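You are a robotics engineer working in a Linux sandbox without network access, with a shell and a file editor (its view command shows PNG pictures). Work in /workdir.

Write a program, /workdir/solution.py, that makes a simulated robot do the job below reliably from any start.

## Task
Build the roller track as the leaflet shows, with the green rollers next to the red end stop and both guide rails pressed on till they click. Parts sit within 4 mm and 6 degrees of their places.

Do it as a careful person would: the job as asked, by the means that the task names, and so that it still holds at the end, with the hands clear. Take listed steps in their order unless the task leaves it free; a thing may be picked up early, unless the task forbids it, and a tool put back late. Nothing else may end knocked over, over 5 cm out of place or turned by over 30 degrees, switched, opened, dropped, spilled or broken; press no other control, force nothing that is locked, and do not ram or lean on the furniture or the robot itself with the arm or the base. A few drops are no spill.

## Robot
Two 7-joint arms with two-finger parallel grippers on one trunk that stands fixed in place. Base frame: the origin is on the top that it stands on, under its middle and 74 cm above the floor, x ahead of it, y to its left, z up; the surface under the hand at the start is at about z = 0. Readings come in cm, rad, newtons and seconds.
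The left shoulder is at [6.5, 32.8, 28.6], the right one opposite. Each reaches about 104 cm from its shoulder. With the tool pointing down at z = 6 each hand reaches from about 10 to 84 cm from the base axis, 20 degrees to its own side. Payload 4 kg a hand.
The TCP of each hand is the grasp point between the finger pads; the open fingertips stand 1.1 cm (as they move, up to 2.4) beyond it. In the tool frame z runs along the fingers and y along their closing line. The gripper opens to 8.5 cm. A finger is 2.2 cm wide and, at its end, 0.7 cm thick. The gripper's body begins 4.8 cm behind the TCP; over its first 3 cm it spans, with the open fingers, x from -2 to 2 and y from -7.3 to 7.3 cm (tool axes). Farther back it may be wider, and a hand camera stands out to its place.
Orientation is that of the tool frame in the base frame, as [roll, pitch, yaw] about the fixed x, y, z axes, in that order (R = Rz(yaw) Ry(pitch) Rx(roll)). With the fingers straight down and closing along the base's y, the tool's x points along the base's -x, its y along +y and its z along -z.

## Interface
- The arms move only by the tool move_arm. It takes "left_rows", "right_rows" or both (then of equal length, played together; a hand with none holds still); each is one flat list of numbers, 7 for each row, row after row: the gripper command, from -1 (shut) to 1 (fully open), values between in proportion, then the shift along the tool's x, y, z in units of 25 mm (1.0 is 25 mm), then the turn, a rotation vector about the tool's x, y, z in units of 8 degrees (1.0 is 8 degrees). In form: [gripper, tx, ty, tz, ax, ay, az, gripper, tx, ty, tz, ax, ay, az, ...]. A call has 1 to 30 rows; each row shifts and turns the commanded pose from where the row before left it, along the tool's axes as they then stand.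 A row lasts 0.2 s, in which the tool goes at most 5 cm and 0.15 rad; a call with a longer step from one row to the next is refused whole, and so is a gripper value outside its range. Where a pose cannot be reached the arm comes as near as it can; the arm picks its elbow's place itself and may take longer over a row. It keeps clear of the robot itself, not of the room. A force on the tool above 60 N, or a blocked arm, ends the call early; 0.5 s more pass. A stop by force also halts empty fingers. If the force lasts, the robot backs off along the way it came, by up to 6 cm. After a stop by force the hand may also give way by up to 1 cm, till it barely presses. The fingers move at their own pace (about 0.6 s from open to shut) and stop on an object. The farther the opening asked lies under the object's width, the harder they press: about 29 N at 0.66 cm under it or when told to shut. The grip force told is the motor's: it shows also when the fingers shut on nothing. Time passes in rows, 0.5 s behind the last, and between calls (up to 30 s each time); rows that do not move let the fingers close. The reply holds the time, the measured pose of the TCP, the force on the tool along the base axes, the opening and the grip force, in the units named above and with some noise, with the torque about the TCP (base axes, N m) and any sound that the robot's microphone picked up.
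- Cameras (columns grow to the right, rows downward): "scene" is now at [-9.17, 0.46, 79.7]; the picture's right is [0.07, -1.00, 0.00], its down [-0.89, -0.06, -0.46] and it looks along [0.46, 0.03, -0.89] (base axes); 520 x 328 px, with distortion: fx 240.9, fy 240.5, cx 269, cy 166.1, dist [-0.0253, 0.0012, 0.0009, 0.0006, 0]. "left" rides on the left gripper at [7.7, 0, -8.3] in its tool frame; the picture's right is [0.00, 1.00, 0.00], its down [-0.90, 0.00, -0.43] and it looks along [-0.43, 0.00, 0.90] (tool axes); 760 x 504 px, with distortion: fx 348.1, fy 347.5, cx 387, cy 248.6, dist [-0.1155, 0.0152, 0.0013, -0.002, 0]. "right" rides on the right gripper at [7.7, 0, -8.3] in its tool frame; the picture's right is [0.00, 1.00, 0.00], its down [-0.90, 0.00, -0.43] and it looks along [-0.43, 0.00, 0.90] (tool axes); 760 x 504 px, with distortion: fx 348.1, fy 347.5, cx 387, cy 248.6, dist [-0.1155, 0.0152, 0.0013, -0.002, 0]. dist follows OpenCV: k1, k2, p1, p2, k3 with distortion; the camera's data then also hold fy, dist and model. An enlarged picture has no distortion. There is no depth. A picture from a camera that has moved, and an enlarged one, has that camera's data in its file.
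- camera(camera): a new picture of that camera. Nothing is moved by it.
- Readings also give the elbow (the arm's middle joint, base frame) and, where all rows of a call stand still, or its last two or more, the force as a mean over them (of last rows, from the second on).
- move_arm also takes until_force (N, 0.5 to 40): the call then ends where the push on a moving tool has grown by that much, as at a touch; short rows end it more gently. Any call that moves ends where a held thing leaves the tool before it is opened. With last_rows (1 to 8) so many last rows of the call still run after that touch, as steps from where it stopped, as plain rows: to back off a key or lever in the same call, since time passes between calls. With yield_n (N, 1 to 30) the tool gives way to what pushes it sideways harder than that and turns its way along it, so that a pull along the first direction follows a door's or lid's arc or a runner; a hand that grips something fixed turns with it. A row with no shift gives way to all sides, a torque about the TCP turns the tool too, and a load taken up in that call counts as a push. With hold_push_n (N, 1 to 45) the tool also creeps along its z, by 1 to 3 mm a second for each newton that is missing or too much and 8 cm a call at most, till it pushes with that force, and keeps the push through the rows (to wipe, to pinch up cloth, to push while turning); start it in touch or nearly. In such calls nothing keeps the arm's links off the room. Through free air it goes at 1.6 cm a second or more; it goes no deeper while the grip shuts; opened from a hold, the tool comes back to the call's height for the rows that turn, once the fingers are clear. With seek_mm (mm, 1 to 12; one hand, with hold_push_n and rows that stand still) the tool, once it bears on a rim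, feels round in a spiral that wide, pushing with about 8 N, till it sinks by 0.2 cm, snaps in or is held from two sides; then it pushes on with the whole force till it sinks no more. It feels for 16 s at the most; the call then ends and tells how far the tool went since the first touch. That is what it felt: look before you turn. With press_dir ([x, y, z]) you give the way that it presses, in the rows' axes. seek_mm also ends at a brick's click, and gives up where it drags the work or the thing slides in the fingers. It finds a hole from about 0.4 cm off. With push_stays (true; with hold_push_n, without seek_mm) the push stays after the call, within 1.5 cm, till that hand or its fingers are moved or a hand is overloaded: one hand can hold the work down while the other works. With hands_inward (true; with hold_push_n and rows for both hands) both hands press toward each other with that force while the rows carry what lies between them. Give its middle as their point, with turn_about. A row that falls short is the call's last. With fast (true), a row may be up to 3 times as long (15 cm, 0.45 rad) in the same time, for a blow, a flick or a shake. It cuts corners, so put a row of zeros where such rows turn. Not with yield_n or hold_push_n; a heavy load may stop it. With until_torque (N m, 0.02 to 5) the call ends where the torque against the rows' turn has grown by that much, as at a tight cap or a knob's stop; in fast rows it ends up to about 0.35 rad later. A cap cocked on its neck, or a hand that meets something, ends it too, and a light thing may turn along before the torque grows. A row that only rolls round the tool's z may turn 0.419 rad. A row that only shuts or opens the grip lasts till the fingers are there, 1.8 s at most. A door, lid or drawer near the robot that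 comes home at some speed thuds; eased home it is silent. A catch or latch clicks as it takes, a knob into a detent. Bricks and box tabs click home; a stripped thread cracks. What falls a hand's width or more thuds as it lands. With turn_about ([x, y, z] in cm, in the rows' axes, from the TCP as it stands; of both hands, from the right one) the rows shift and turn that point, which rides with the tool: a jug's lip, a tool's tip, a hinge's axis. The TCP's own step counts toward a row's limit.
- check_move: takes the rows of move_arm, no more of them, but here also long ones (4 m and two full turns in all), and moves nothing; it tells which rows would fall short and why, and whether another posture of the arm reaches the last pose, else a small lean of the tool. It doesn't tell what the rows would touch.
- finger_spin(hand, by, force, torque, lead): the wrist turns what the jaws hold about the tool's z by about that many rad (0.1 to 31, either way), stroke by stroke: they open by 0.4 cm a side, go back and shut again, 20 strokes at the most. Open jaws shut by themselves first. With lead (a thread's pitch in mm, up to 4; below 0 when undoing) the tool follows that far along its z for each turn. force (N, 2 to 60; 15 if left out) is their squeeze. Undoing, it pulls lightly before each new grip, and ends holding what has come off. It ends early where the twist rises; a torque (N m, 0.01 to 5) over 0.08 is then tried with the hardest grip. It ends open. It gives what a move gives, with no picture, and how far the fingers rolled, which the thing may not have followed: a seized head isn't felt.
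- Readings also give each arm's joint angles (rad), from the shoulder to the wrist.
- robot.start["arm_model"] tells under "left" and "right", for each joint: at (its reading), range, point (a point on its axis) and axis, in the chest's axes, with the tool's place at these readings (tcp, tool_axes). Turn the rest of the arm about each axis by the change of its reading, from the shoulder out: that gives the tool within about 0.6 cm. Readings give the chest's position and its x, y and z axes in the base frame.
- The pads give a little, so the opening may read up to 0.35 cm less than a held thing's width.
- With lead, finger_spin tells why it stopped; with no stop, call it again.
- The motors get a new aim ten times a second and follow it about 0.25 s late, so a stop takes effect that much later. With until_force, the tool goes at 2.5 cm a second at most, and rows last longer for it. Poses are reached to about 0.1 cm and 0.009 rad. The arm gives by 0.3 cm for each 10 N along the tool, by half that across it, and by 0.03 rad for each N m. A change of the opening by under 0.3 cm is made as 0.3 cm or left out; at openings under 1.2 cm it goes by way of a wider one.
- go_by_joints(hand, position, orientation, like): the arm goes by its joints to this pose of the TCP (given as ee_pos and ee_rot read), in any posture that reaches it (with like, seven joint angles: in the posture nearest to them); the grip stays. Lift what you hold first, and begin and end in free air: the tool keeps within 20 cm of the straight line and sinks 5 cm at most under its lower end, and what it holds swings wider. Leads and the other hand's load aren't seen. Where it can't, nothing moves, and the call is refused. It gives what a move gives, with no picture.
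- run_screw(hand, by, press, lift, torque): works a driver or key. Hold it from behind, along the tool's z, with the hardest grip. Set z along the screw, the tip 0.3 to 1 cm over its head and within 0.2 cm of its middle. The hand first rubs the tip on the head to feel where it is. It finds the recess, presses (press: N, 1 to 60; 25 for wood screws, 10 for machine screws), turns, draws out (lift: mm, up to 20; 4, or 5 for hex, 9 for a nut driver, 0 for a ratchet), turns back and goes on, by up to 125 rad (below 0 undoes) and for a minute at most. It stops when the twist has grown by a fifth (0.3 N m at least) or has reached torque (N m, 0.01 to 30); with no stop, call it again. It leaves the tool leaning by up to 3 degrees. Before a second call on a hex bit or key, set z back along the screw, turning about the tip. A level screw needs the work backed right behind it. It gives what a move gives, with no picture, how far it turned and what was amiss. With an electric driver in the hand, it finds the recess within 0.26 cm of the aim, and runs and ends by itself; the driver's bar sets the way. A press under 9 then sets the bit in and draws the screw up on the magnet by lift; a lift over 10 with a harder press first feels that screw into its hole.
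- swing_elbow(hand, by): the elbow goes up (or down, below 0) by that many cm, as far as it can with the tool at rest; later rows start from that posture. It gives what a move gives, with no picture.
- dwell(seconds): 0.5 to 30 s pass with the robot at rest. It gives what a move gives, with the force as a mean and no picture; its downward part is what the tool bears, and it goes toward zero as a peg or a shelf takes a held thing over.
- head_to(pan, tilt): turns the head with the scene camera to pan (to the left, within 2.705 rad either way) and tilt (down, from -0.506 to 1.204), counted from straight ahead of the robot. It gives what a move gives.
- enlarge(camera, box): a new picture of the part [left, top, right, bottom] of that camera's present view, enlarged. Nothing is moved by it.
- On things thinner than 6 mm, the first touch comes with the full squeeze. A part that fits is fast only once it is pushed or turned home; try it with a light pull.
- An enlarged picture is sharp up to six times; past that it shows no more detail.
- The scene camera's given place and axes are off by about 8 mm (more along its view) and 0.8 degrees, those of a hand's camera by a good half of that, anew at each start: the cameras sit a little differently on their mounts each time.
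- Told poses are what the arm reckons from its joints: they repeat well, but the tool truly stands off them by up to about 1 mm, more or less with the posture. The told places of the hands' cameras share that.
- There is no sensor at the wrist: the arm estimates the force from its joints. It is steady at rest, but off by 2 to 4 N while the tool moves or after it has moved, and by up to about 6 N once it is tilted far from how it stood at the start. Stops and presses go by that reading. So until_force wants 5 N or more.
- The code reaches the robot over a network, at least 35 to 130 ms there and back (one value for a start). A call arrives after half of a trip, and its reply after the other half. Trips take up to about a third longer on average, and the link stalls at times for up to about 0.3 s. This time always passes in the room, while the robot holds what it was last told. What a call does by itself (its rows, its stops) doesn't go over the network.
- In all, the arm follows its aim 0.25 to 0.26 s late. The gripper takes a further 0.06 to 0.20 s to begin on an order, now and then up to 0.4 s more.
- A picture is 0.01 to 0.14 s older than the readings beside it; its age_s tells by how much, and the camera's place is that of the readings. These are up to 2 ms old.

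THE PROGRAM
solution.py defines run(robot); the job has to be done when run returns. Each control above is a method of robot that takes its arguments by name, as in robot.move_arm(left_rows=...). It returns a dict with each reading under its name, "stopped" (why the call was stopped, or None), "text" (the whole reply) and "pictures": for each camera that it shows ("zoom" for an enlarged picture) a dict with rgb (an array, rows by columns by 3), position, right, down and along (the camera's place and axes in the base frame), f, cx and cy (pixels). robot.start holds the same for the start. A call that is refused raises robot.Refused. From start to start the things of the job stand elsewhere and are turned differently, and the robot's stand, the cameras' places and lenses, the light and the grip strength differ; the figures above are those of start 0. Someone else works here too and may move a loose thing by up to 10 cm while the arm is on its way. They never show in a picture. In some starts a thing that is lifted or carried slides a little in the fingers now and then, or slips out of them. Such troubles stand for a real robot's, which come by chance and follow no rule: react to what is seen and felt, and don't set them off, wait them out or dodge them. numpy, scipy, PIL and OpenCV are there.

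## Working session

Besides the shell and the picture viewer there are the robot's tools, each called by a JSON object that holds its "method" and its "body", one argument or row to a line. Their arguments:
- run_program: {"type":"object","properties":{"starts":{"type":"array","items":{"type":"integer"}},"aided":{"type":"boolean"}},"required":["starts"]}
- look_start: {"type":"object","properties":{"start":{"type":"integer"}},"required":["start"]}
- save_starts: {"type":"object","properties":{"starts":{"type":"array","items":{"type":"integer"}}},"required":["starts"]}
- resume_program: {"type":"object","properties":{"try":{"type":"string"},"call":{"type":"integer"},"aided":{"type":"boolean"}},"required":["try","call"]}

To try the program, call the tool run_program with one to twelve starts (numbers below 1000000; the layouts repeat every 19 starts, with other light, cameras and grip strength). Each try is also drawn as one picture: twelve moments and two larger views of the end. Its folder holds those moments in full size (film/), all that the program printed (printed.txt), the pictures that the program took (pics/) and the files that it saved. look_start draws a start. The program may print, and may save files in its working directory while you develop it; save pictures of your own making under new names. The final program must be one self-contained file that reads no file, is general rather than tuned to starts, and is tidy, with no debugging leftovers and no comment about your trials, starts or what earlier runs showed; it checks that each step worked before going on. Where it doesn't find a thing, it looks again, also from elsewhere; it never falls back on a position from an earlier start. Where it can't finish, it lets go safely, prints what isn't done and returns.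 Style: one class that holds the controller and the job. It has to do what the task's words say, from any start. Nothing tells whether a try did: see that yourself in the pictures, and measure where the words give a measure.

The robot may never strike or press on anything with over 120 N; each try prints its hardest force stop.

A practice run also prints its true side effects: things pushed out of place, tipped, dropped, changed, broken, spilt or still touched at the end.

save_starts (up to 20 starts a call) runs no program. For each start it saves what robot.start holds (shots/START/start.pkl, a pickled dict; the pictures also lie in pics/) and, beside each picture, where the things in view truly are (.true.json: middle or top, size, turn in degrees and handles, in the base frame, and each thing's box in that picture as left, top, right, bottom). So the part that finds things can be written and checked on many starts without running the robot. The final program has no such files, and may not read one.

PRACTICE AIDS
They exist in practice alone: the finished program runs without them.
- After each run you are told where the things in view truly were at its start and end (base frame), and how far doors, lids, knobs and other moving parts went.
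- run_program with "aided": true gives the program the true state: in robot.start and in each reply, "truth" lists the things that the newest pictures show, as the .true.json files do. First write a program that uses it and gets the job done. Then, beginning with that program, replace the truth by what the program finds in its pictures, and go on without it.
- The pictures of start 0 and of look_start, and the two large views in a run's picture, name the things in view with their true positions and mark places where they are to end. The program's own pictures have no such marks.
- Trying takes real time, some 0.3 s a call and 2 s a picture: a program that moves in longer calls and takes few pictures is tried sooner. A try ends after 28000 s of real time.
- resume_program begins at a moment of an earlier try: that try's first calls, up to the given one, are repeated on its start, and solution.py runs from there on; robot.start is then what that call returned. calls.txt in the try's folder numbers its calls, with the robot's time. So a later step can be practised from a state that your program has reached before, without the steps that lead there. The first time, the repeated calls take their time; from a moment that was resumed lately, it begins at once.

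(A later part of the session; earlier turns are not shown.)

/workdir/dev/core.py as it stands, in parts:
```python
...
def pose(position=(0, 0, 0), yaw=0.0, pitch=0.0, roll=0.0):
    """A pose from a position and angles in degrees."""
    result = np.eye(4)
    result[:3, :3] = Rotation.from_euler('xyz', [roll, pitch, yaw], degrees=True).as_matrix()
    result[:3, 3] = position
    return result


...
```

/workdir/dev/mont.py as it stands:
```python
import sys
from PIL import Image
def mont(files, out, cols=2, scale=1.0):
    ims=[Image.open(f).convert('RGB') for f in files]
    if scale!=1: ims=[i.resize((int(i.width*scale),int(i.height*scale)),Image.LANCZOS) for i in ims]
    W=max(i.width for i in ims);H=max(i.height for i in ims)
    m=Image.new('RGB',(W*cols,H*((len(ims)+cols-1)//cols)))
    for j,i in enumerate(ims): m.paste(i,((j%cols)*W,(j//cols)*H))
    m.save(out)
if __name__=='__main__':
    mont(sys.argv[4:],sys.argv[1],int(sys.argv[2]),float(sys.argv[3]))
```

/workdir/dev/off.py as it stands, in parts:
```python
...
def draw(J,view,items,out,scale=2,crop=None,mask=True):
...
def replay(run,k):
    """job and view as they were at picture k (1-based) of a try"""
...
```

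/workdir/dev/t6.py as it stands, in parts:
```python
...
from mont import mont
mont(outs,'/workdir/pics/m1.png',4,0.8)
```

{"method": "run_program", "body": {
  "starts": [1,2,3,4,5,6],
  "aided": true
}}

```text
start 1: the program ran to its end; ended at 402 s after 234 calls; force stops 0; side effects: none; picture: runs/013_start1/film.png
truly, at the start (base frame, cm): steel roller middle [32.5, 35.0, 2.6], turned 0.0 degrees; steel roller middle [44.5, 35.0, 2.6], turned 0.0 degrees; steel roller middle [32.5, -29.5, 2.6], turned 0.0 degrees; steel roller middle [44.5, -29.5, 2.6], turned 0.0 degrees; green brake roller middle [38.5, 35.0, 2.6], turned 0.0 degrees; green brake roller middle [38.5, -29.5, 2.6], turned 0.0 degrees; end stop middle [26.5, 35.0, 3.7], turned 0.0 degrees; guide rail middle [31.4, -14.1, 2.3], turned -178.0 degrees; guide rail middle [33.5, -18.9, 2.3], turned 0.0 degrees; brown work board middle [32.5, 5.0, 0.9], turned -90.0 degrees; leaflet middle [59.9, 8.0, 13.3], turned -90.0 degrees; track frame middle [32.5, 15.0, 4.1], turned 0.0 degrees; bundle of card pads middle [60.6, 57.0, 1.4], turned -87.0 degrees
truly, at the end (base frame, cm): steel roller middle [30.2, 15.1, 4.6], turned 0.0 degrees; steel roller middle [25.8, 15.0, 4.6], turned 0.0 degrees; steel roller middle [34.6, 15.0, 4.6], turned 0.0 degrees; steel roller middle [21.5, 14.9, 4.6], turned 0.0 degrees; green brake roller middle [38.5, 35.0, 2.6], turned 0.0 degrees; green brake roller middle [38.5, -29.5, 2.6], turned 0.0 degrees; end stop middle [26.5, 35.0, 3.7], turned 0.0 degrees; guide rail middle [31.4, -14.1, 2.3], turned -178.0 degrees; guide rail middle [33.5, -18.9, 2.3], turned 0.0 degrees; orange t-shirt middle [59.7, -34.8, 4.0], its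 own corners (two of the hem, then the upper outer ends) [[55.3, -35.4, 0.6], [59.8, -35.5, 0.5], [65.2, -42.5, 0.5], [58.4, -23.7, 0.5]], the middle of its top edge [64.4, -33.2, 0.6], 19% lying open; white clothes tub middle [59.9, -34.0, 3.8], turned -90.0 degrees; bundle of card pads middle [60.6, 57.0, 1.4], turned -87.0 degrees; track frame middle [32.5, 14.9, 4.1], turned 0.0 degrees; leaflet middle [59.9, 8.0, 13.3], turned -90.0 degrees
-0.0 -0.2 -89.5)
      green (38.56 -29.58 2.61 | 0.0 0.1 -89.3) share 0.89 col 0.82 ok
  [221] t=381.0 move_arm right (38.54 -29.57 4.10 | -0.1 -0.1 -89.5) F[-0.3, 1.4, 0.4] o=4.24 g=0.0 j=[5, 31, -1, 128, 2, 20, 82]
  [222] PIC 62 right (38.62 -29.52 4.15 | -0.1 -0.2 -89.5)
      green (38.55 -29.56 2.60 | -0.0 0.1 -89.3) share 1.00 col 0.42 NO
  [224] PIC 63 right (38.57 -29.53 21.07 | 0.1 -0.1 -89.5)
      green (38.53 -29.57 2.63 | 0.0 -0.0 90.6) share 0.71 col 0.96 ok
      rail (33.39 -19.00 2.31 | -0.1 -0.0 0.7) share 0.74 col 1.00 ok
    loose [('green', '(38.41 34.98 2.57 | -0.0 -0.0 90.1)'), ('stop', '(26.37 34.99 3.67 | -0.0 -0.0 90.5)'), ('rail', '(31.46 -14.23 2.31 | -0.1 -0.0 2.7)'), ('green', '(38.53 -29.57 2.63 | 0.0 -0.0 90.6)'), ('rail', '(33.39 -19.00 2.31 | -0.1 -0.0 0.7)')]
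Setback: the green roller is not where it was
STEP 4 green t 382.8
  take right green (38.53 -29.57 2.63 | -0.0 0.0 -89.4) grip (0.00 0.00 1.50 | 0.0 -0.0 0.0) open 4.199999999999999 cost 0.7
  [225] t=388.2 go_by_joints right (38.48 -29.54 15.00 | 0.0 -0.1 -89.5) F[-1.9, 0.1, 0.5] o=4.24 g=0.1 j=[4, 15, -1, 121, 0, 42, 83]
  [226] t=390.1 move_arm right (38.54 -29.56 11.65 | 0.0 -0.1 -89.5) F[0.0, 0.5, 0.7] o=4.24 g=0.0 j=[4, 19, -1, 124, 0, 35, 83]
  [228] PIC 64 right (38.58 -29.52 11.68 | -0.0 -0.2 -89.5)
      green (38.54 -29.57 2.62 | 0.0 0.1 -89.3) share 0.95 col 0.82 ok
  [230] t=395.5 move_arm right (38.50 -29.60 4.11 | -0.1 -0.1 -89.5) F[-1.9, 0.3, -0.6] o=4.24 g=0.0 j=[4, 31, -1, 128, 2, 20, 82]
  [231] PIC 65 right (38.55 -29.56 4.14 | -0.1 -0.2 -89.5)
      green (38.55 -29.57 2.60 | 0.0 0.1 -89.3) share 1.00 col 0.43 NO
  [233] PIC 66 right (38.61 -29.55 21.10 | 0.1 -0.1 -89.5)
      green (38.54 -29.57 2.62 | -0.0 -0.0 90.7) share 0.71 col 0.96 ok
      rail (33.39 -19.00 2.30 | -0.1 -0.0 0.6) share 0.79 col 1.00 ok
    loose [('green', '(38.41 34.98 2.57 | -0.0 -0.0 90.1)'), ('stop', '(26.37 34.99 3.67 | -0.0 -0.0 90.5)'), ('rail', '(31.46 -14.23 2.31 | -0.1 -0.0 2.7)'), ('green', '(38.54 -29.57 2.62 | -0.0 -0.0 90.7)'), ('rail', '(33.39 -19.00 2.30 | -0.1 -0.0 0.6)')]
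Setback: the green roller is not where it was
Stopping: it has been tried too often
  [234] t=402.4 go_by_joints right (39.98 -44.05 26.03 | 0.0 0.1 -89.9) F[-0.1, -0.8, -0.3] o=4.24 g=0.0 j=[-17, 9, 1, 104, 0, 65, 108]
Not done: green roller of step 5, green roller of step 6, end stop of step 7, guide rail of step 8, guide rail of step 9
calls 234 pics 66 t 402.4 cpu 92 maxelb 35.7

start 2: the program ran to its end; ended at 475 s after 313 calls; force stops 0; side effects: none; picture: runs/013_start2/film.png
truly, at the start (base frame, cm): steel roller middle [32.5, 30.0, 2.6], turned 0.0 degrees; steel roller middle [44.5, 30.0, 2.6], turned 0.0 degrees; steel roller middle [32.5, -34.5, 2.6], turned 0.0 degrees; steel roller middle [44.5, -34.5, 2.6], turned 0.0 degrees; green brake roller middle [38.5, 30.0, 2.6], turned 0.0 degrees; green brake roller middle [38.5, -34.5, 2.6], turned 0.0 degrees; end stop middle [26.5, 30.0, 3.7], turned 0.0 degrees; guide rail middle [33.5, -19.5, 2.3], turned 0.0 degrees; guide rail middle [33.5, -23.9, 2.3], turned 0.0 degrees; leaflet middle [59.9, 3.0, 13.3], turned -90.0 degrees; track frame middle [32.5, 10.0, 4.1], turned 0.0 degrees; brown work board middle [32.5, 0.0, 0.9], turned -90.0 degrees; bundle of card pads middle [60.6, 52.0, 1.4], turned -87.0 degrees; orange t-shirt middle [60.0, -40.0, 4.0], its own corners (two of the hem, then the upper outer ends) [[55.6, -40.6, 0.6], [60.1, -40.8, 0.5], [65.5, -47.8, 0.5], [58.7, -29.0, 0.5]], the middle of its top edge [64.7, -38.5, 0.6], 19% lying open; white clothes tub middle [60.2, -39.3, 3.8], turned -90.0 degrees
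truly, at the end (base frame, cm): steel roller middle [30.2, 9.8, 4.6], turned 0.0 degrees; steel roller middle [25.9, 9.8, 4.6], turned 0.0 degrees; steel roller middle [34.6, 9.9, 4.6], turned 0.0 degrees; steel roller middle [21.5, 9.8, 4.6], turned 0.0 degrees; green brake roller middle [43.4, 9.9, 4.6], turned 0.0 degrees; green brake roller middle [39.0, 9.9, 4.6], turned 0.0 degrees; end stop middle [46.8, 10.0, 6.7], turned 0.0 degrees; guide rail middle [32.5, 16.8, 6.7], turned 0.0 degrees; guide rail middle [32.5, 3.0, 6.7], turned 0.0 degrees; orange t-shirt middle [60.0, -40.0, 4.0], its own corners (two of the hem, then the upper outer ends) [[55.6, -40.6, 0.6], [60.1, -40.8, 0.5], [65.5, -47.8, 0.5], [58.7, -29.0, 0.5]], the middle of its top edge [64.7, -38.5, 0.6], 19% lying open; white clothes tub middle [60.2, -39.3, 3.8], turned -90.0 degrees; bundle of card pads middle [60.6, 52.0, 1.4], turned -87.0 degrees; track frame middle [32.5, 9.9, 4.1], turned 0.0 degrees
0.3 0.1) F[-3.9, 8.5, 36.6] o=0.0 g=34.8 j=[46, 28, -2, 112, 2, 39, 129] heard: snap
  [301] t=455.6 go_by_joints left (35.07 16.73 20.69 | -0.4 -0.2 30.0) F[0.6, -1.9, -0.1] o=0.0 g=35.3 j=[28, 10, 0, 115, 0, 53, 120]
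  [302] t=457.4 go_by_joints left (37.60 30.36 23.41 | 0.1 0.1 60.3) F[1.3, -0.8, 0.4] o=0.0 g=35.3 j=[4, 6, 0, 114, 0, 59, 115]
  [303] t=459.1 go_by_joints left (39.95 44.06 25.98 | -0.1 0.0 90.0) F[0.8, -1.3, 0.1] o=0.0 g=35.4 j=[-17, 9, 0, 104, 0, 65, 108]
  [304] t=461.0 go_by_joints right (38.12 -30.49 25.06 | -0.0 -0.0 -89.7) F[2.8, 0.2, 0.8] o=0.0 g=35.7 j=[1, 6, -2, 111, 0, 62, 85]
  [305] t=463.0 go_by_joints right (36.26 -17.03 24.03 | -0.1 0.0 -89.8) F[2.5, -1.1, 1.0] o=0.0 g=35.5 j=[26, 9, -1, 109, 0, 61, 62]
  [306] t=464.6 go_by_joints right (34.33 -3.52 23.07 | -0.1 -0.1 -89.8) F[2.4, -1.3, 0.5] o=0.0 g=35.3 j=[44, 18, -2, 99, 0, 62, 43]
  [307] t=466.3 go_by_joints right (32.53 9.87 22.14 | -0.1 0.0 -89.8) F[1.5, -1.1, -0.3] o=0.0 g=35.3 j=[56, 30, -1, 81, 0, 68, 31]
  [309] PIC 76 right (32.49 9.83 22.24 | -0.0 -0.0 -89.8)
      misfit 0.09 0.13
      steel (21.49 9.69 4.66 | -0.1 0.3 90.3) share 0.98 col 0.81 ok
      misfit 0.13 0.14
      steel (25.81 9.69 4.64 | -0.1 0.6 90.3) share 1.06 col 0.81 ok
      misfit 0.14 0.14
      steel (30.21 9.68 4.64 | -0.1 0.6 90.2) share 1.06 col 0.79 ok
      misfit 0.07 0.07
      steel (34.60 9.78 4.59 | -0.1 0.5 90.2) share 0.91 col 0.74 ok
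      misfit 0.27 0.02
      green (39.02 9.57 4.56 | -0.1 -0.1 90.3) share 0.79 col 1.00 ok
      misfit 0.17 0.04
      green (43.42 9.73 4.59 | -0.1 0.3 90.1) share 0.79 col 1.00 ok
      misfit 0.08 -0.06
      stop (46.80 9.95 6.63 | -0.3 -0.2 90.5) share 1.07 col 1.00 ok
      misfit 0.08 0.08
      rail (32.36 16.75 6.69 | -0.2 -0.4 0.2) share 1.10 col 0.96 ok
      misfit 0.05 0.02
      rail (32.45 2.93 6.71 | -0.1 -0.1 0.4) share 1.10 col 0.97 ok
  [310] t=469.6 go_by_joints right (34.31 -3.64 23.13 | 0.0 0.2 -89.8) F[2.0, 1.8, -0.2] o=8.47 g=0.0 j=[44, 17, -1, 99, 0, 62, 43]
  [311] t=471.3 go_by_joints right (36.25 -17.09 24.11 | 0.0 0.2 -89.8) F[0.7, 2.1, 1.6] o=8.47 g=0.1 j=[29, 8, 2, 109, 0, 61, 63]
  [312] t=473.2 go_by_joints right (38.15 -30.55 25.10 | 0.0 0.2 -89.8) F[2.9, 3.0, 0.2] o=8.47 g=0.0 j=[5, 5, 1, 111, 0, 62, 86]
  [313] t=475.1 go_by_joints right (39.96 -44.04 26.03 | 0.0 0.2 -89.8) F[3.0, 2.6, 0.7] o=8.47 g=0.0 j=[-17, 9, 1, 104, 0, 65, 108]
The roller track is built.
calls 313 pics 76 t 475.1 cpu 39 maxelb 35.99

start 3: the program ran to its end; ended at 134 s after 59 calls; force stops 0; side effects: none; picture: runs/013_start3/film.png
truly, at the start (base frame, cm): steel roller middle [32.5, 35.0, 2.6], turned 0.0 degrees; steel roller middle [44.5, 35.0, 2.6], turned 0.0 degrees; steel roller middle [32.5, -29.5, 2.6], turned 0.0 degrees; steel roller middle [44.5, -29.5, 2.6], turned 0.0 degrees; green brake roller middle [38.8, 32.2, 2.6], turned -9.0 degrees; green brake roller middle [38.5, -29.5, 2.6], turned 0.0 degrees; end stop middle [26.5, 35.0, 3.7], turned 0.0 degrees; guide rail middle [33.5, -14.5, 2.3], turned 0.0 degrees; guide rail middle [33.5, -18.9, 2.3], turned 0.0 degrees; brown work board middle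 [32.5, 5.0, 0.9], turned -90.0 degrees; track frame middle [32.5, 15.0, 4.1], turned 0.0 degrees; leaflet middle [59.9, 8.0, 13.3], turned -90.0 degrees
truly, at the end (base frame, cm): steel roller middle [32.5, 35.0, 2.6], turned 0.0 degrees; steel roller middle [44.5, 35.0, 2.6], turned 0.0 degrees; steel roller middle [32.5, -29.5, 2.6], turned 0.0 degrees; steel roller middle [44.5, -29.5, 2.6], turned 0.0 degrees; green brake roller middle [38.8, 32.2, 2.6], turned -9.0 degrees; green brake roller middle [38.5, -29.5, 2.6], turned 0.0 degrees; end stop middle [26.5, 35.0, 3.7], turned 0.0 degrees; guide rail middle [33.5, -14.5, 2.3], turned 0.0 degrees; guide rail middle [33.5, -18.9, 2.3], turned 0.0 degrees; orange t-shirt middle [59.7, -34.8, 4.0], its own corners (two of the hem, then the upper outer ends) [[55.3, -35.4, 0.6], [59.8, -35.5, 0.5], [65.2, -42.5, 0.5], [58.4, -23.7, 0.5]], the middle of its top edge [64.4, -33.2, 0.6], 19% lying open; white clothes tub middle [59.9, -34.0, 3.8], turned -90.0 degrees; bundle of card pads middle [60.6, 57.0, 1.4], turned -87.0 degrees; track frame middle [32.5, 15.0, 4.1], turned 0.0 degrees; leaflet middle [59.9, 8.0, 13.3], turned -90.0 degrees
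1.9, -0.2] o=8.52 g=0.1 j=[61, 39, 0, 78, 0, 61, 20]
  [40] PIC 13 right (30.93 15.30 15.19 | -0.0 0.0 -97.2)
  [41] t=93.6 go_by_joints right (31.00 15.33 15.22 | -0.2 0.0 172.8) F[0.8, 0.6, -0.9] o=8.52 g=0.1 j=[62, 39, 0, 79, 0, 61, -69]
  [42] PIC 14 right (30.95 15.35 15.20 | -0.0 0.2 172.8)
  [43] t=95.1 go_by_joints right (31.04 15.34 22.22 | -0.2 0.1 172.8) F[0.1, 0.9, -0.7] o=8.52 g=0.0 j=[62, 35, 0, 72, 0, 71, -69]
  [44] PIC 15 right (30.98 15.39 22.19 | -0.1 0.3 172.8)
Setback: the right camera does not measure the frame well
  [45] t=101.4 go_by_joints right (30.98 15.33 22.21 | 0.2 0.0 -97.0) F[0.2, -0.5, -1.4] o=8.52 g=0.2 j=[61, 35, -2, 72, 1, 72, 19]
  [46] t=106.6 go_by_joints right (31.01 15.33 22.23 | 0.3 0.0 -7.1) F[1.7, -0.3, -0.2] o=8.52 g=0.0 j=[60, 35, -3, 72, 1, 71, 108]
  [47] PIC 16 right (31.00 15.31 22.26 | 0.3 -0.0 -7.2)
  [48] t=109.1 go_by_joints right (31.03 15.25 15.14 | 0.0 0.1 -7.1) F[1.8, 2.6, 0.6] o=8.52 g=0.0 j=[62, 39, 0, 79, 0, 61, 110]
  [49] PIC 17 right (31.01 15.26 15.15 | 0.0 0.0 -7.1)
  [50] t=114.5 go_by_joints right (31.03 15.29 15.23 | -0.1 0.0 -97.1) F[2.7, -0.2, 0.2] o=8.52 g=0.0 j=[61, 39, 0, 78, 0, 61, 19]
  [51] PIC 18 right (30.96 15.28 15.21 | 0.1 0.0 -97.1)
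  [52] t=119.9 go_by_joints right (31.04 15.25 15.17 | -0.1 -0.2 173.2) F[0.6, 2.4, -1.1] o=8.52 g=0.1 j=[62, 39, 0, 79, 0, 61, -68]
  [53] PIC 19 right (30.97 15.28 15.14 | 0.0 -0.0 173.2)
  [54] t=121.4 go_by_joints right (31.01 15.30 22.27 | -0.2 -0.2 173.2) F[1.9, 1.5, -1.3] o=8.52 g=0.0 j=[62, 35, 0, 72, 0, 72, -68]
  [55] PIC 20 right (30.95 15.29 22.25 | -0.0 0.0 173.2)
Setback: the right camera does not measure the frame well
Stopping: it has been tried too often
  [56] t=125.0 go_by_joints right (33.28 0.45 23.16 | 0.0 -0.1 -163.0) F[1.7, 1.2, -1.1] o=8.52 g=0.1 j=[50, 20, 0, 95, 0, 64, -33]
  [57] t=127.9 go_by_joints right (35.54 -14.37 24.11 | -0.2 0.1 -138.5) F[0.9, 0.8, 0.2] o=8.52 g=0.0 j=[31, 9, 0, 108, 0, 61, 9]
  [58] t=131.2 go_by_joints right (37.75 -29.16 25.00 | 0.1 -0.0 -114.3) F[0.3, 3.5, -0.9] o=8.52 g=0.0 j=[11, 5, 5, 112, 0, 62, 59]
  [59] t=134.4 go_by_joints right (39.99 -43.99 25.98 | 0.1 0.2 -90.1) F[1.0, 0.1, 2.4] o=8.52 g=0.0 j=[-16, 9, 2, 105, 0, 65, 108]
Not done: steel roller of step 1, steel roller of step 2, steel roller of step 3, steel roller of step 4, green roller of step 5, green roller of step 6, end stop of step 7, guide rail of step 8, guide rail of step 9
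calls 59 pics 20 t 134.4 cpu 14 maxelb 35.5

start 4: the program ran to its end; ended at 437 s after 282 calls; force stops 0; side effects: none; picture: runs/013_start4/film.png
truly, at the start (base frame, cm): steel roller middle [32.5, 35.0, 2.6], turned 0.0 degrees; steel roller middle [44.5, 35.0, 2.6], turned 0.0 degrees; steel roller middle [32.5, -29.5, 2.6], turned 0.0 degrees; steel roller middle [44.5, -29.5, 2.6], turned 0.0 degrees; green brake roller middle [38.5, 35.0, 2.6], turned 0.0 degrees; green brake roller middle [38.5, -29.5, 2.6], turned 0.0 degrees; end stop middle [26.5, 35.0, 3.7], turned 0.0 degrees; guide rail middle [33.5, -14.5, 2.3], turned 0.0 degrees; guide rail middle [33.5, -18.9, 2.3], turned 0.0 degrees; leaflet middle [60.1, 7.4, 13.3], turned -90.0 degrees; brown work board middle [32.5, 5.0, 0.9], turned -90.0 degrees; track frame middle [32.5, 15.0, 4.1], turned 0.0 degrees; bundle of card pads middle [60.6, 57.0, 1.4], turned -87.0 degrees; orange t-shirt middle [59.7, -34.7, 4.0], its own corners (two of the hem, then the upper outer ends) [[55.3, -35.4, 0.6], [59.8, -35.5, 0.5], [65.2, -42.5, 0.5], [58.4, -23.7, 0.5]], the middle of its top edge [64.4, -33.2, 0.6], 19% lying open; white clothes tub middle [59.9, -34.0, 3.8], turned -90.0 degrees
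truly, at the end (base frame, cm): steel roller middle [34.7, 15.0, 4.6], turned 0.0 degrees; steel roller middle [30.2, 15.0, 4.6], turned 0.0 degrees; steel roller middle [25.8, 15.0, 4.6], turned 0.0 degrees; steel roller middle [21.4, 15.0, 4.6], turned 0.0 degrees; green brake roller middle [39.0, 14.9, 4.6], turned 0.0 degrees; green brake roller middle [43.5, 15.0, 4.6], turned 0.0 degrees; end stop middle [46.7, 15.0, 6.7], turned 0.0 degrees; guide rail middle [32.5, 8.0, 6.7], turned 0.0 degrees; guide rail middle [32.5, 21.8, 6.7], turned 0.0 degrees; orange t-shirt middle [59.7, -34.7, 4.0], its own corners (two of the hem, then the upper outer ends) [[55.3, -35.4, 0.6], [59.8, -35.5, 0.5], [65.2, -42.5, 0.5], [58.4, -23.7, 0.5]], the middle of its top edge [64.4, -33.2, 0.6], 19% lying open; white clothes tub middle [59.9, -34.0, 3.8], turned -90.0 degrees; bundle of card pads middle [60.6, 57.0, 1.4], turned -87.0 degrees; track frame middle [32.5, 14.9, 4.1], turned 0.0 degrees; leaflet middle [60.1, 7.4, 13.3], turned -90.0 degrees
, 8.0, 6.8) 0 0 (30.6, 1.4, 2.2)
  [265] PIC 68 right (26.68 8.03 8.89 | -0.1 -0.0 0.2)
      inhand (-5.76 -0.05 2.02 | -0.1 0.4 0.1) at (32.49 8.08 6.92 | 0.0 -0.4 -0.0) sh [0.93, 0.93, 0.0] frame (32.46 14.99 1.21 | 0.0 0.1 0.0)
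      misfit 0.03 0.33
  [268] PIC 69 right (26.63 8.04 14.99 | -0.1 0.5 0.2)
      misfit 0.02 0.15
      rail (32.44 8.09 6.85 | 0.0 0.0 0.0) share 1.09 col 0.97 ok
  [269] t=413.5 go_by_joints right (32.46 8.11 15.32 | -0.0 0.4 0.1) F[-1.0, -0.8, 0.4] o=2.11 g=0.1 j=[55, 33, -2, 90, 1, 56, 122]
  [272] t=417.7 move_arm right (32.45 8.08 10.32 | 0.0 0.1 0.1) F[-1.0, -0.6, 2.8] o=0.0 g=32.9 j=[55, 37, -2, 94, 2, 48, 121] TOUCH
  [273] t=420.7 move_arm right (32.48 8.08 10.18 | 0.1 0.0 0.2) F[-6.4, -9.2, 33.0] o=0.0 g=32.6 j=[55, 37, -3, 94, 2, 48, 121] heard: snap
  [276] t=427.7 go_by_joints right (32.47 14.99 22.25 | -0.2 0.0 -89.9) F[-1.7, 0.3, 0.3] o=0.0 g=33.3 j=[60, 36, 0, 71, 0, 72, 29]
      TRUTH green brake roller (39.0, 14.9, 4.6) 0 27 (2.7, 14.8, 2.7)
  [278] PIC 70 right (32.44 15.08 22.23 | -0.3 0.1 -89.9)
      misfit 0.18 0.06
      steel (21.40 15.01 4.65 | 0.1 -0.1 90.1) share 1.10 col 0.95 ok
      misfit 0.18 -0.03
      steel (25.77 14.91 4.55 | 0.1 -0.1 90.0) share 1.03 col 0.92 ok
      misfit 0.09 0.16
      steel (30.21 14.99 4.63 | 0.1 0.9 90.2) share 1.10 col 0.88 ok
      misfit 0.05 0.17
      steel (34.63 14.99 4.65 | 0.1 0.8 89.7) share 0.94 col 0.91 ok
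      misfit 0.02 0.16
      green (39.00 14.98 4.63 | 0.1 0.8 89.9) share 1.10 col 1.00 ok
      misfit 0.18 0.14
      green (43.45 15.00 4.68 | 0.1 0.2 89.3) share 0.99 col 1.00 ok
      misfit 0.03 -0.08
      stop (46.75 15.02 6.61 | -0.2 0.1 90.1) share 1.06 col 1.00 ok
      misfit 0.02 0.02
      rail (32.45 21.88 6.71 | 0.0 0.1 0.0) share 1.10 col 1.00 ok
      misfit 0.04 -0.00
      rail (32.46 8.05 6.69 | 0.1 0.1 0.0) share 1.10 col 1.00 ok
  [279] t=431.4 go_by_joints right (34.35 0.22 23.19 | -0.1 0.2 -90.0) F[-1.2, 0.2, 0.2] o=8.48 g=0.1 j=[48, 21, 0, 94, 0, 64, 40]
  [280] t=433.1 go_by_joints right (36.29 -14.52 24.14 | -0.1 0.2 -90.0) F[0.2, 1.3, -0.7] o=8.48 g=0.1 j=[32, 10, 2, 107, 0, 61, 59]
  [281] t=435.2 go_by_joints right (38.10 -29.23 25.05 | -0.1 0.1 -90.0) F[-1.1, 2.5, -0.4] o=8.48 g=0.1 j=[9, 6, 3, 111, 0, 62, 84]
  [282] t=437.2 go_by_joints right (40.03 -44.04 26.03 | -0.1 0.1 -89.9) F[0.3, -0.5, -0.7] o=8.48 g=0.1 j=[-17, 9, 0, 104, 0, 65, 108]
The roller track is built.
calls 282 pics 70 t 437.2 cpu 39 maxelb 35.68

start 5: the program ran to its end; ended at 450 s after 284 calls; force stops 0; side effects: none; picture: runs/013_start5/film.png
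truly, at the start (base frame, cm): steel roller middle [32.5, 35.0, 2.6], turned 0.0 degrees; steel roller middle [44.5, 35.0, 2.6], turned 0.0 degrees; steel roller middle [32.5, -29.5, 2.6], turned 0.0 degrees; steel roller middle [44.5, -29.5, 2.6], turned 0.0 degrees; green brake roller middle [38.5, 35.0, 2.6], turned 0.0 degrees; green brake roller middle [38.5, -29.5, 2.6], turned 0.0 degrees; end stop middle [26.5, 35.0, 3.7], turned 0.0 degrees; guide rail middle [33.5, -14.5, 2.3], turned 0.0 degrees; guide rail middle [33.5, -18.9, 2.3], turned 0.0 degrees; leaflet middle [59.9, 8.0, 13.3], turned -90.0 degrees; brown work board middle [32.5, 5.0, 0.9], turned -90.0 degrees; track frame middle [32.5, 15.0, 4.1], turned 0.0 degrees; bundle of card pads middle [60.6, 57.0, 1.4], turned -87.0 degrees; orange t-shirt middle [60.1, -34.3, 4.0], its own corners (two of the hem, then the upper outer ends) [[55.7, -35.0, 0.6], [60.2, -35.0, 0.5], [65.7, -41.9, 0.5], [58.6, -23.3, 0.5]], the middle of its top edge [64.7, -32.6, 0.6], 19% lying open; white clothes tub middle [60.2, -33.5, 3.8], turned -89.0 degrees
truly, at the end (base frame, cm): steel roller middle [34.7, 14.9, 4.6], turned 0.0 degrees; steel roller middle [30.3, 14.9, 4.6], turned 0.0 degrees; steel roller middle [25.8, 15.0, 4.6], turned 0.0 degrees; steel roller middle [21.5, 15.0, 4.6], turned 0.0 degrees; green brake roller middle [39.1, 14.9, 4.6], turned 0.0 degrees; green brake roller middle [43.4, 14.9, 4.6], turned 0.0 degrees; end stop middle [46.8, 15.0, 6.7], turned 0.0 degrees; guide rail middle [32.5, 8.1, 6.7], turned 0.0 degrees; guide rail middle [32.5, 21.9, 6.7], turned 0.0 degrees; orange t-shirt middle [60.1, -34.3, 4.0], its own corners (two of the hem, then the upper outer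 ends) [[55.7, -35.0, 0.6], [60.2, -35.0, 0.5], [65.7, -41.9, 0.5], [58.6, -23.3, 0.5]], the middle of its top edge [64.7, -32.6, 0.6], 19% lying open; white clothes tub middle [60.2, -33.5, 3.8], turned -89.0 degrees; bundle of card pads middle [60.6, 57.0, 1.4], turned -87.0 degrees; track frame middle [32.5, 15.0, 4.1], turned 0.0 degrees; leaflet middle [59.9, 8.0, 13.3], turned -90.0 degrees
 0, 101, 0, 43, 116] TOUCH
      TRUTH guide rail (32.5, 8.1, 6.8) 0 0 (30.6, 1.4, 2.2)
  [267] PIC 68 right (26.59 8.14 8.93 | -0.1 -0.0 0.2)
      inhand (-5.81 -0.03 1.94 | -0.0 0.9 -0.1) at (32.41 8.19 7.08 | -0.1 -0.9 0.3) sh [0.86, 0.86, 0.64] frame (32.41 15.10 1.23 | 0.0 -0.1 0.1)
      misfit 0.04 0.55
  [270] PIC 69 right (26.50 8.18 15.00 | -0.1 0.4 0.3)
      misfit 0.05 0.45
      rail (32.43 8.22 7.03 | 0.0 0.5 0.2) share 0.93 col 0.95 ok
  [271] t=425.7 go_by_joints right (32.42 8.24 15.23 | 0.0 -0.1 0.2) F[-1.9, -0.2, 0.3] o=2.12 g=0.0 j=[56, 33, -1, 90, 1, 55, 121]
  [274] t=430.1 move_arm right (32.45 8.24 10.35 | -0.1 -0.1 0.3) F[-1.5, -0.5, 2.6] o=0.0 g=20.4 j=[55, 37, -2, 94, 2, 48, 121] TOUCH
  [275] t=433.1 move_arm right (32.45 8.21 10.20 | 0.1 -0.1 0.3) F[-6.7, -8.6, 32.0] o=0.0 g=20.2 j=[55, 37, -2, 94, 2, 48, 121] heard: snap
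  [278] t=440.4 go_by_joints right (32.33 15.11 22.20 | -0.0 -0.1 -89.8) F[-2.3, 0.6, -1.6] o=0.0 g=22.8 j=[60, 36, 0, 70, 0, 72, 28]
  [280] PIC 70 right (32.27 15.09 22.19 | -0.1 -0.1 -89.7)
      misfit 0.10 0.20
      steel (21.47 15.02 4.73 | -0.1 0.4 90.5) share 1.10 col 0.87 ok
      misfit 0.09 0.19
      steel (25.83 15.03 4.73 | -0.1 0.3 90.4) share 1.10 col 0.87 ok
      misfit 0.07 0.24
      steel (30.23 15.04 4.70 | -0.1 1.0 90.4) share 1.10 col 0.84 ok
      misfit 0.06 0.23
      steel (34.62 15.07 4.74 | -0.1 0.6 90.1) share 1.10 col 0.79 ok
      misfit 0.06 0.55
      green (38.97 15.07 5.01 | -0.1 1.0 90.0) share 0.83 col 1.00 ok
      misfit 0.04 0.39
      green (43.30 15.10 4.90 | -0.1 0.7 90.0) share 0.72 col 1.00 ok
      misfit 0.12 -0.10
      stop (46.79 15.08 6.62 | -0.2 -0.4 90.5) share 1.03 col 1.00 ok
      misfit 0.06 0.11
      rail (32.37 21.98 6.77 | 0.1 -0.3 0.3) share 0.97 col 0.99 ok
      misfit 0.13 -0.01
      rail (32.50 8.13 6.68 | 0.0 0.1 0.3) share 0.97 col 0.99 ok
  [281] t=444.2 go_by_joints right (34.28 0.26 23.11 | -0.0 0.0 -89.8) F[-0.1, -0.2, 0.1] o=8.52 g=0.0 j=[48, 21, -1, 94, 0, 64, 40]
  [282] t=445.9 go_by_joints right (36.14 -14.55 24.08 | -0.0 0.0 -89.9) F[-1.1, 0.2, -0.3] o=8.52 g=0.0 j=[32, 10, 1, 107, 0, 61, 59]
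  [283] t=448.0 go_by_joints right (38.05 -29.30 25.03 | -0.0 0.0 -89.9) F[-2.3, 0.2, 0.9] o=8.52 g=0.1 j=[10, 5, 4, 111, 0, 62, 84]
  [284] t=450.1 go_by_joints right (40.03 -44.05 25.99 | -0.0 0.0 -89.8) F[-1.1, 0.5, -0.1] o=8.52 g=0.1 j=[-16, 9, 2, 104, 0, 65, 108]
The roller track is built.
calls 284 pics 70 t 450.1 cpu 38 maxelb 36.0

start 6: the program ran to its end; ended at 113 s after 43 calls; force stops 0; side effects: none; picture: runs/013_start6/film.png
truly, at the start (base frame, cm): steel roller middle [32.5, 35.0, 2.6], turned 0.0 degrees; steel roller middle [44.5, 35.0, 2.6], turned 0.0 degrees; steel roller middle [32.5, -29.5, 2.6], turned 0.0 degrees; steel roller middle [44.5, -29.5, 2.6], turned 0.0 degrees; green brake roller middle [38.5, 32.4, 2.6], turned 3.0 degrees; green brake roller middle [38.5, -29.5, 2.6], turned 0.0 degrees; end stop middle [26.5, 35.0, 3.7], turned 0.0 degrees; guide rail middle [33.5, -14.5, 2.3], turned 0.0 degrees; guide rail middle [33.5, -18.9, 2.3], turned 0.0 degrees; brown work board middle [32.5, 5.0, 0.9], turned -90.0 degrees; leaflet middle [59.9, 8.0, 13.3], turned -90.0 degrees; track frame middle [32.5, 15.0, 4.1], turned 0.0 degrees; bundle of card pads middle [60.6, 57.0, 1.4], turned -87.0 degrees
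truly, at the end (base frame, cm): steel roller middle [32.5, 35.0, 2.6], turned 0.0 degrees; steel roller middle [44.5, 35.0, 2.6], turned 0.0 degrees; steel roller middle [32.5, -29.5, 2.6], turned 0.0 degrees; steel roller middle [44.5, -29.5, 2.6], turned 0.0 degrees; green brake roller middle [38.5, 32.4, 2.6], turned 3.0 degrees; green brake roller middle [38.5, -29.5, 2.6], turned 0.0 degrees; end stop middle [26.5, 35.0, 3.7], turned 0.0 degrees; guide rail middle [33.5, -14.5, 2.3], turned 0.0 degrees; guide rail middle [33.5, -18.9, 2.3], turned 0.0 degrees; orange t-shirt middle [60.1, -30.0, 4.0], its own corners (two of the hem, then the upper outer ends) [[55.7, -30.5, 0.6], [60.2, -30.8, 0.5], [65.4, -37.9, 0.5], [59.1, -19.0, 0.5]], the middle of its top edge [64.8, -28.6, 0.6], 19% lying open; bundle of card pads middle [60.6, 57.0, 1.4], turned -87.0 degrees; white clothes tub middle [60.3, -29.3, 3.8], turned -92.0 degrees; track frame middle [32.5, 15.0, 4.1], turned 0.0 degrees; leaflet middle [59.9, 8.0, 13.3], turned -90.0 degrees
 | -0.3 0.0 33.0)
  [23] t=60.6 go_by_joints left (31.89 13.76 15.19 | 0.0 0.1 33.1) F[-0.9, 2.3, 0.5] o=8.53 g=0.1 j=[33, 15, -2, 122, 0, 42, 109]
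  [24] PIC 7 left (31.96 13.77 15.17 | -0.1 0.1 33.0)
  [25] t=66.2 go_by_joints left (31.89 13.79 15.16 | 0.2 -0.0 123.3) F[0.3, 0.2, 1.2] o=8.53 g=0.1 j=[35, 15, 0, 122, 0, 42, 20]
  [26] PIC 8 left (32.05 13.78 15.14 | 0.2 0.1 123.2)
  [27] t=71.8 go_by_joints left (31.87 13.81 15.16 | 0.1 -0.1 -147.0) F[0.7, 0.5, 0.0] o=8.53 g=0.1 j=[36, 14, 0, 122, 0, 42, -68]
  [28] PIC 9 left (32.03 13.92 15.16 | 0.1 -0.0 -147.1)
  [29] t=73.6 go_by_joints left (31.91 13.76 22.17 | 0.2 -0.1 -147.0) F[0.3, -0.1, 0.2] o=8.53 g=0.1 j=[36, 8, 0, 114, 0, 56, -68]
  [30] PIC 10 left (32.05 13.91 22.19 | 0.1 -0.1 -147.1)
Setback: the left camera does not measure the frame well
  [31] t=80.1 go_by_joints left (31.91 13.78 22.15 | -0.1 -0.2 123.1) F[0.1, 0.8, 0.5] o=8.53 g=0.1 j=[31, 8, -5, 114, 1, 57, 19]
  [32] t=85.4 go_by_joints left (31.87 13.77 22.20 | -0.1 0.2 33.2) F[0.4, 0.9, -1.4] o=8.53 g=0.1 j=[33, 8, -3, 114, 0, 57, 110]
  [33] PIC 11 left (31.93 13.77 22.20 | -0.1 0.2 33.2)
  [34] t=88.2 go_by_joints left (31.87 13.83 15.16 | -0.0 0.2 33.3) F[-0.9, 1.0, 0.0] o=8.53 g=0.1 j=[35, 15, -1, 122, 0, 42, 110]
  [35] PIC 12 left (31.91 13.82 15.16 | -0.1 0.2 33.2)
  [36] t=93.8 go_by_joints left (31.92 13.81 15.19 | 0.3 0.1 123.1) F[1.2, 1.6, -0.7] o=8.53 g=0.0 j=[36, 15, 0, 122, 0, 42, 21]
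  [37] PIC 13 left (32.07 13.80 15.17 | 0.2 0.1 123.0)
  [38] t=99.3 go_by_joints left (31.89 13.83 15.18 | 0.2 -0.1 -147.1) F[0.4, 0.2, -0.2] o=8.53 g=0.1 j=[36, 14, 0, 122, 0, 42, -68]
  [39] PIC 14 left (32.02 13.88 15.15 | 0.1 -0.1 -147.2)
  [40] t=101.1 go_by_joints left (31.90 13.80 22.18 | 0.2 -0.1 -147.1) F[-0.7, -0.2, -1.0] o=8.53 g=0.1 j=[36, 7, 0, 115, 0, 56, -68]
  [41] PIC 15 left (32.03 13.92 22.18 | 0.2 -0.1 -147.2)
Setback: the left camera does not measure the frame well
Stopping: it has been tried too often
  [42] t=107.6 go_by_joints left (35.93 28.92 24.09 | 0.2 -0.0 151.8) F[0.8, 0.6, -0.8] o=8.53 g=0.1 j=[13, 3, 6, 115, 0, 60, 21]
  [43] t=112.8 go_by_joints left (40.00 44.03 25.96 | -0.1 0.1 90.3) F[0.5, 0.1, -0.5] o=8.53 g=0.1 j=[-18, 9, 0, 104, 0, 65, 108]
Not done: steel roller of step 1, steel roller of step 2, steel roller of step 3, steel roller of step 4, green roller of step 5, green roller of step 6, end stop of step 7, guide rail of step 8, guide rail of step 9
calls 43 pics 15 t 112.8 cpu 10 maxelb 36.71
```

```bash
cd /workdir/dev; cat > t10.py <<'E'
from off import *
from mont import mont
outs=[]
for run,k in (('013_start3',7),('013_start3',8),('013_start6',2),('013_start6',3),('013_start1',62),('013_start5',68)):
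    J,v=replay(run,k)
    items=[('frame',pose((32.5,15,1.2)))] if k<20 else []
    draw(J,v,items,f'/tmp/a{len(outs)}.png',1,mask=False); outs.append(f'/tmp/a{len(outs)}.png')
mont(outs,'/workdir/pics/m1.png',2,1.0)
E
OMP_NUM_THREADS=1 python3 t10.py; grep -h "CAL\|Setback" ../runs/013_*/printed.txt
```

```text
CAL left (0.21 0.48 -0.52 | -0.4 -0.3 -0.2) (32.42 15.03 1.20 | 0.0 -0.0 0.1)
CAL right (0.23 0.06 0.10 | -0.2 0.1 0.0) (32.47 15.00 1.20 | -0.0 -0.2 0.7)
Setback: the green roller is not where it was
Setback: the green roller is not where it was
Setback: the green roller is not where it was
Setback: the green roller is not where it was
Setback: the green roller is not where it was
Setback: the green roller is not where it was
Setback: the left camera does not measure the frame well
CAL left (-0.28 0.17 0.31 | -0.2 -0.7 -0.2) (32.59 9.96 1.20 | -0.0 -0.2 0.1)
CAL right (0.29 -0.35 0.67 | -0.3 0.3 0.1) (32.47 9.89 1.20 | -0.1 -0.0 0.1)
Setback: the guide rail is not where it was
CAL left (-0.18 0.04 -0.92 | -0.4 0.3 0.2) (32.61 14.86 1.20 | 0.0 -0.2 0.1)
Setback: the right camera does not measure the frame well
Setback: the right camera does not measure the frame well
Setback: the right camera does not measure the frame well
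CAL left (0.27 0.20 -0.77 | -0.4 0.4 0.0) (32.43 15.03 1.20 | 0.1 0.0 0.3)
CAL right (0.07 -0.02 0.17 | -0.3 -0.2 -0.1) (32.49 15.05 1.20 | 0.0 -0.0 0.1)
CAL left (0.14 -0.00 -0.73 | -0.0 -0.0 -0.0) (32.42 14.85 1.20 | 0.0 0.0 0.6)
CAL right (0.33 -0.14 0.37 | 0.0 -0.2 -0.2) (32.41 15.05 1.20 | 0.0 -0.1 0.3)
Setback: the left camera does not measure the frame well
Setback: the left camera does not measure the frame well
Setback: the left camera does not measure the frame well
```

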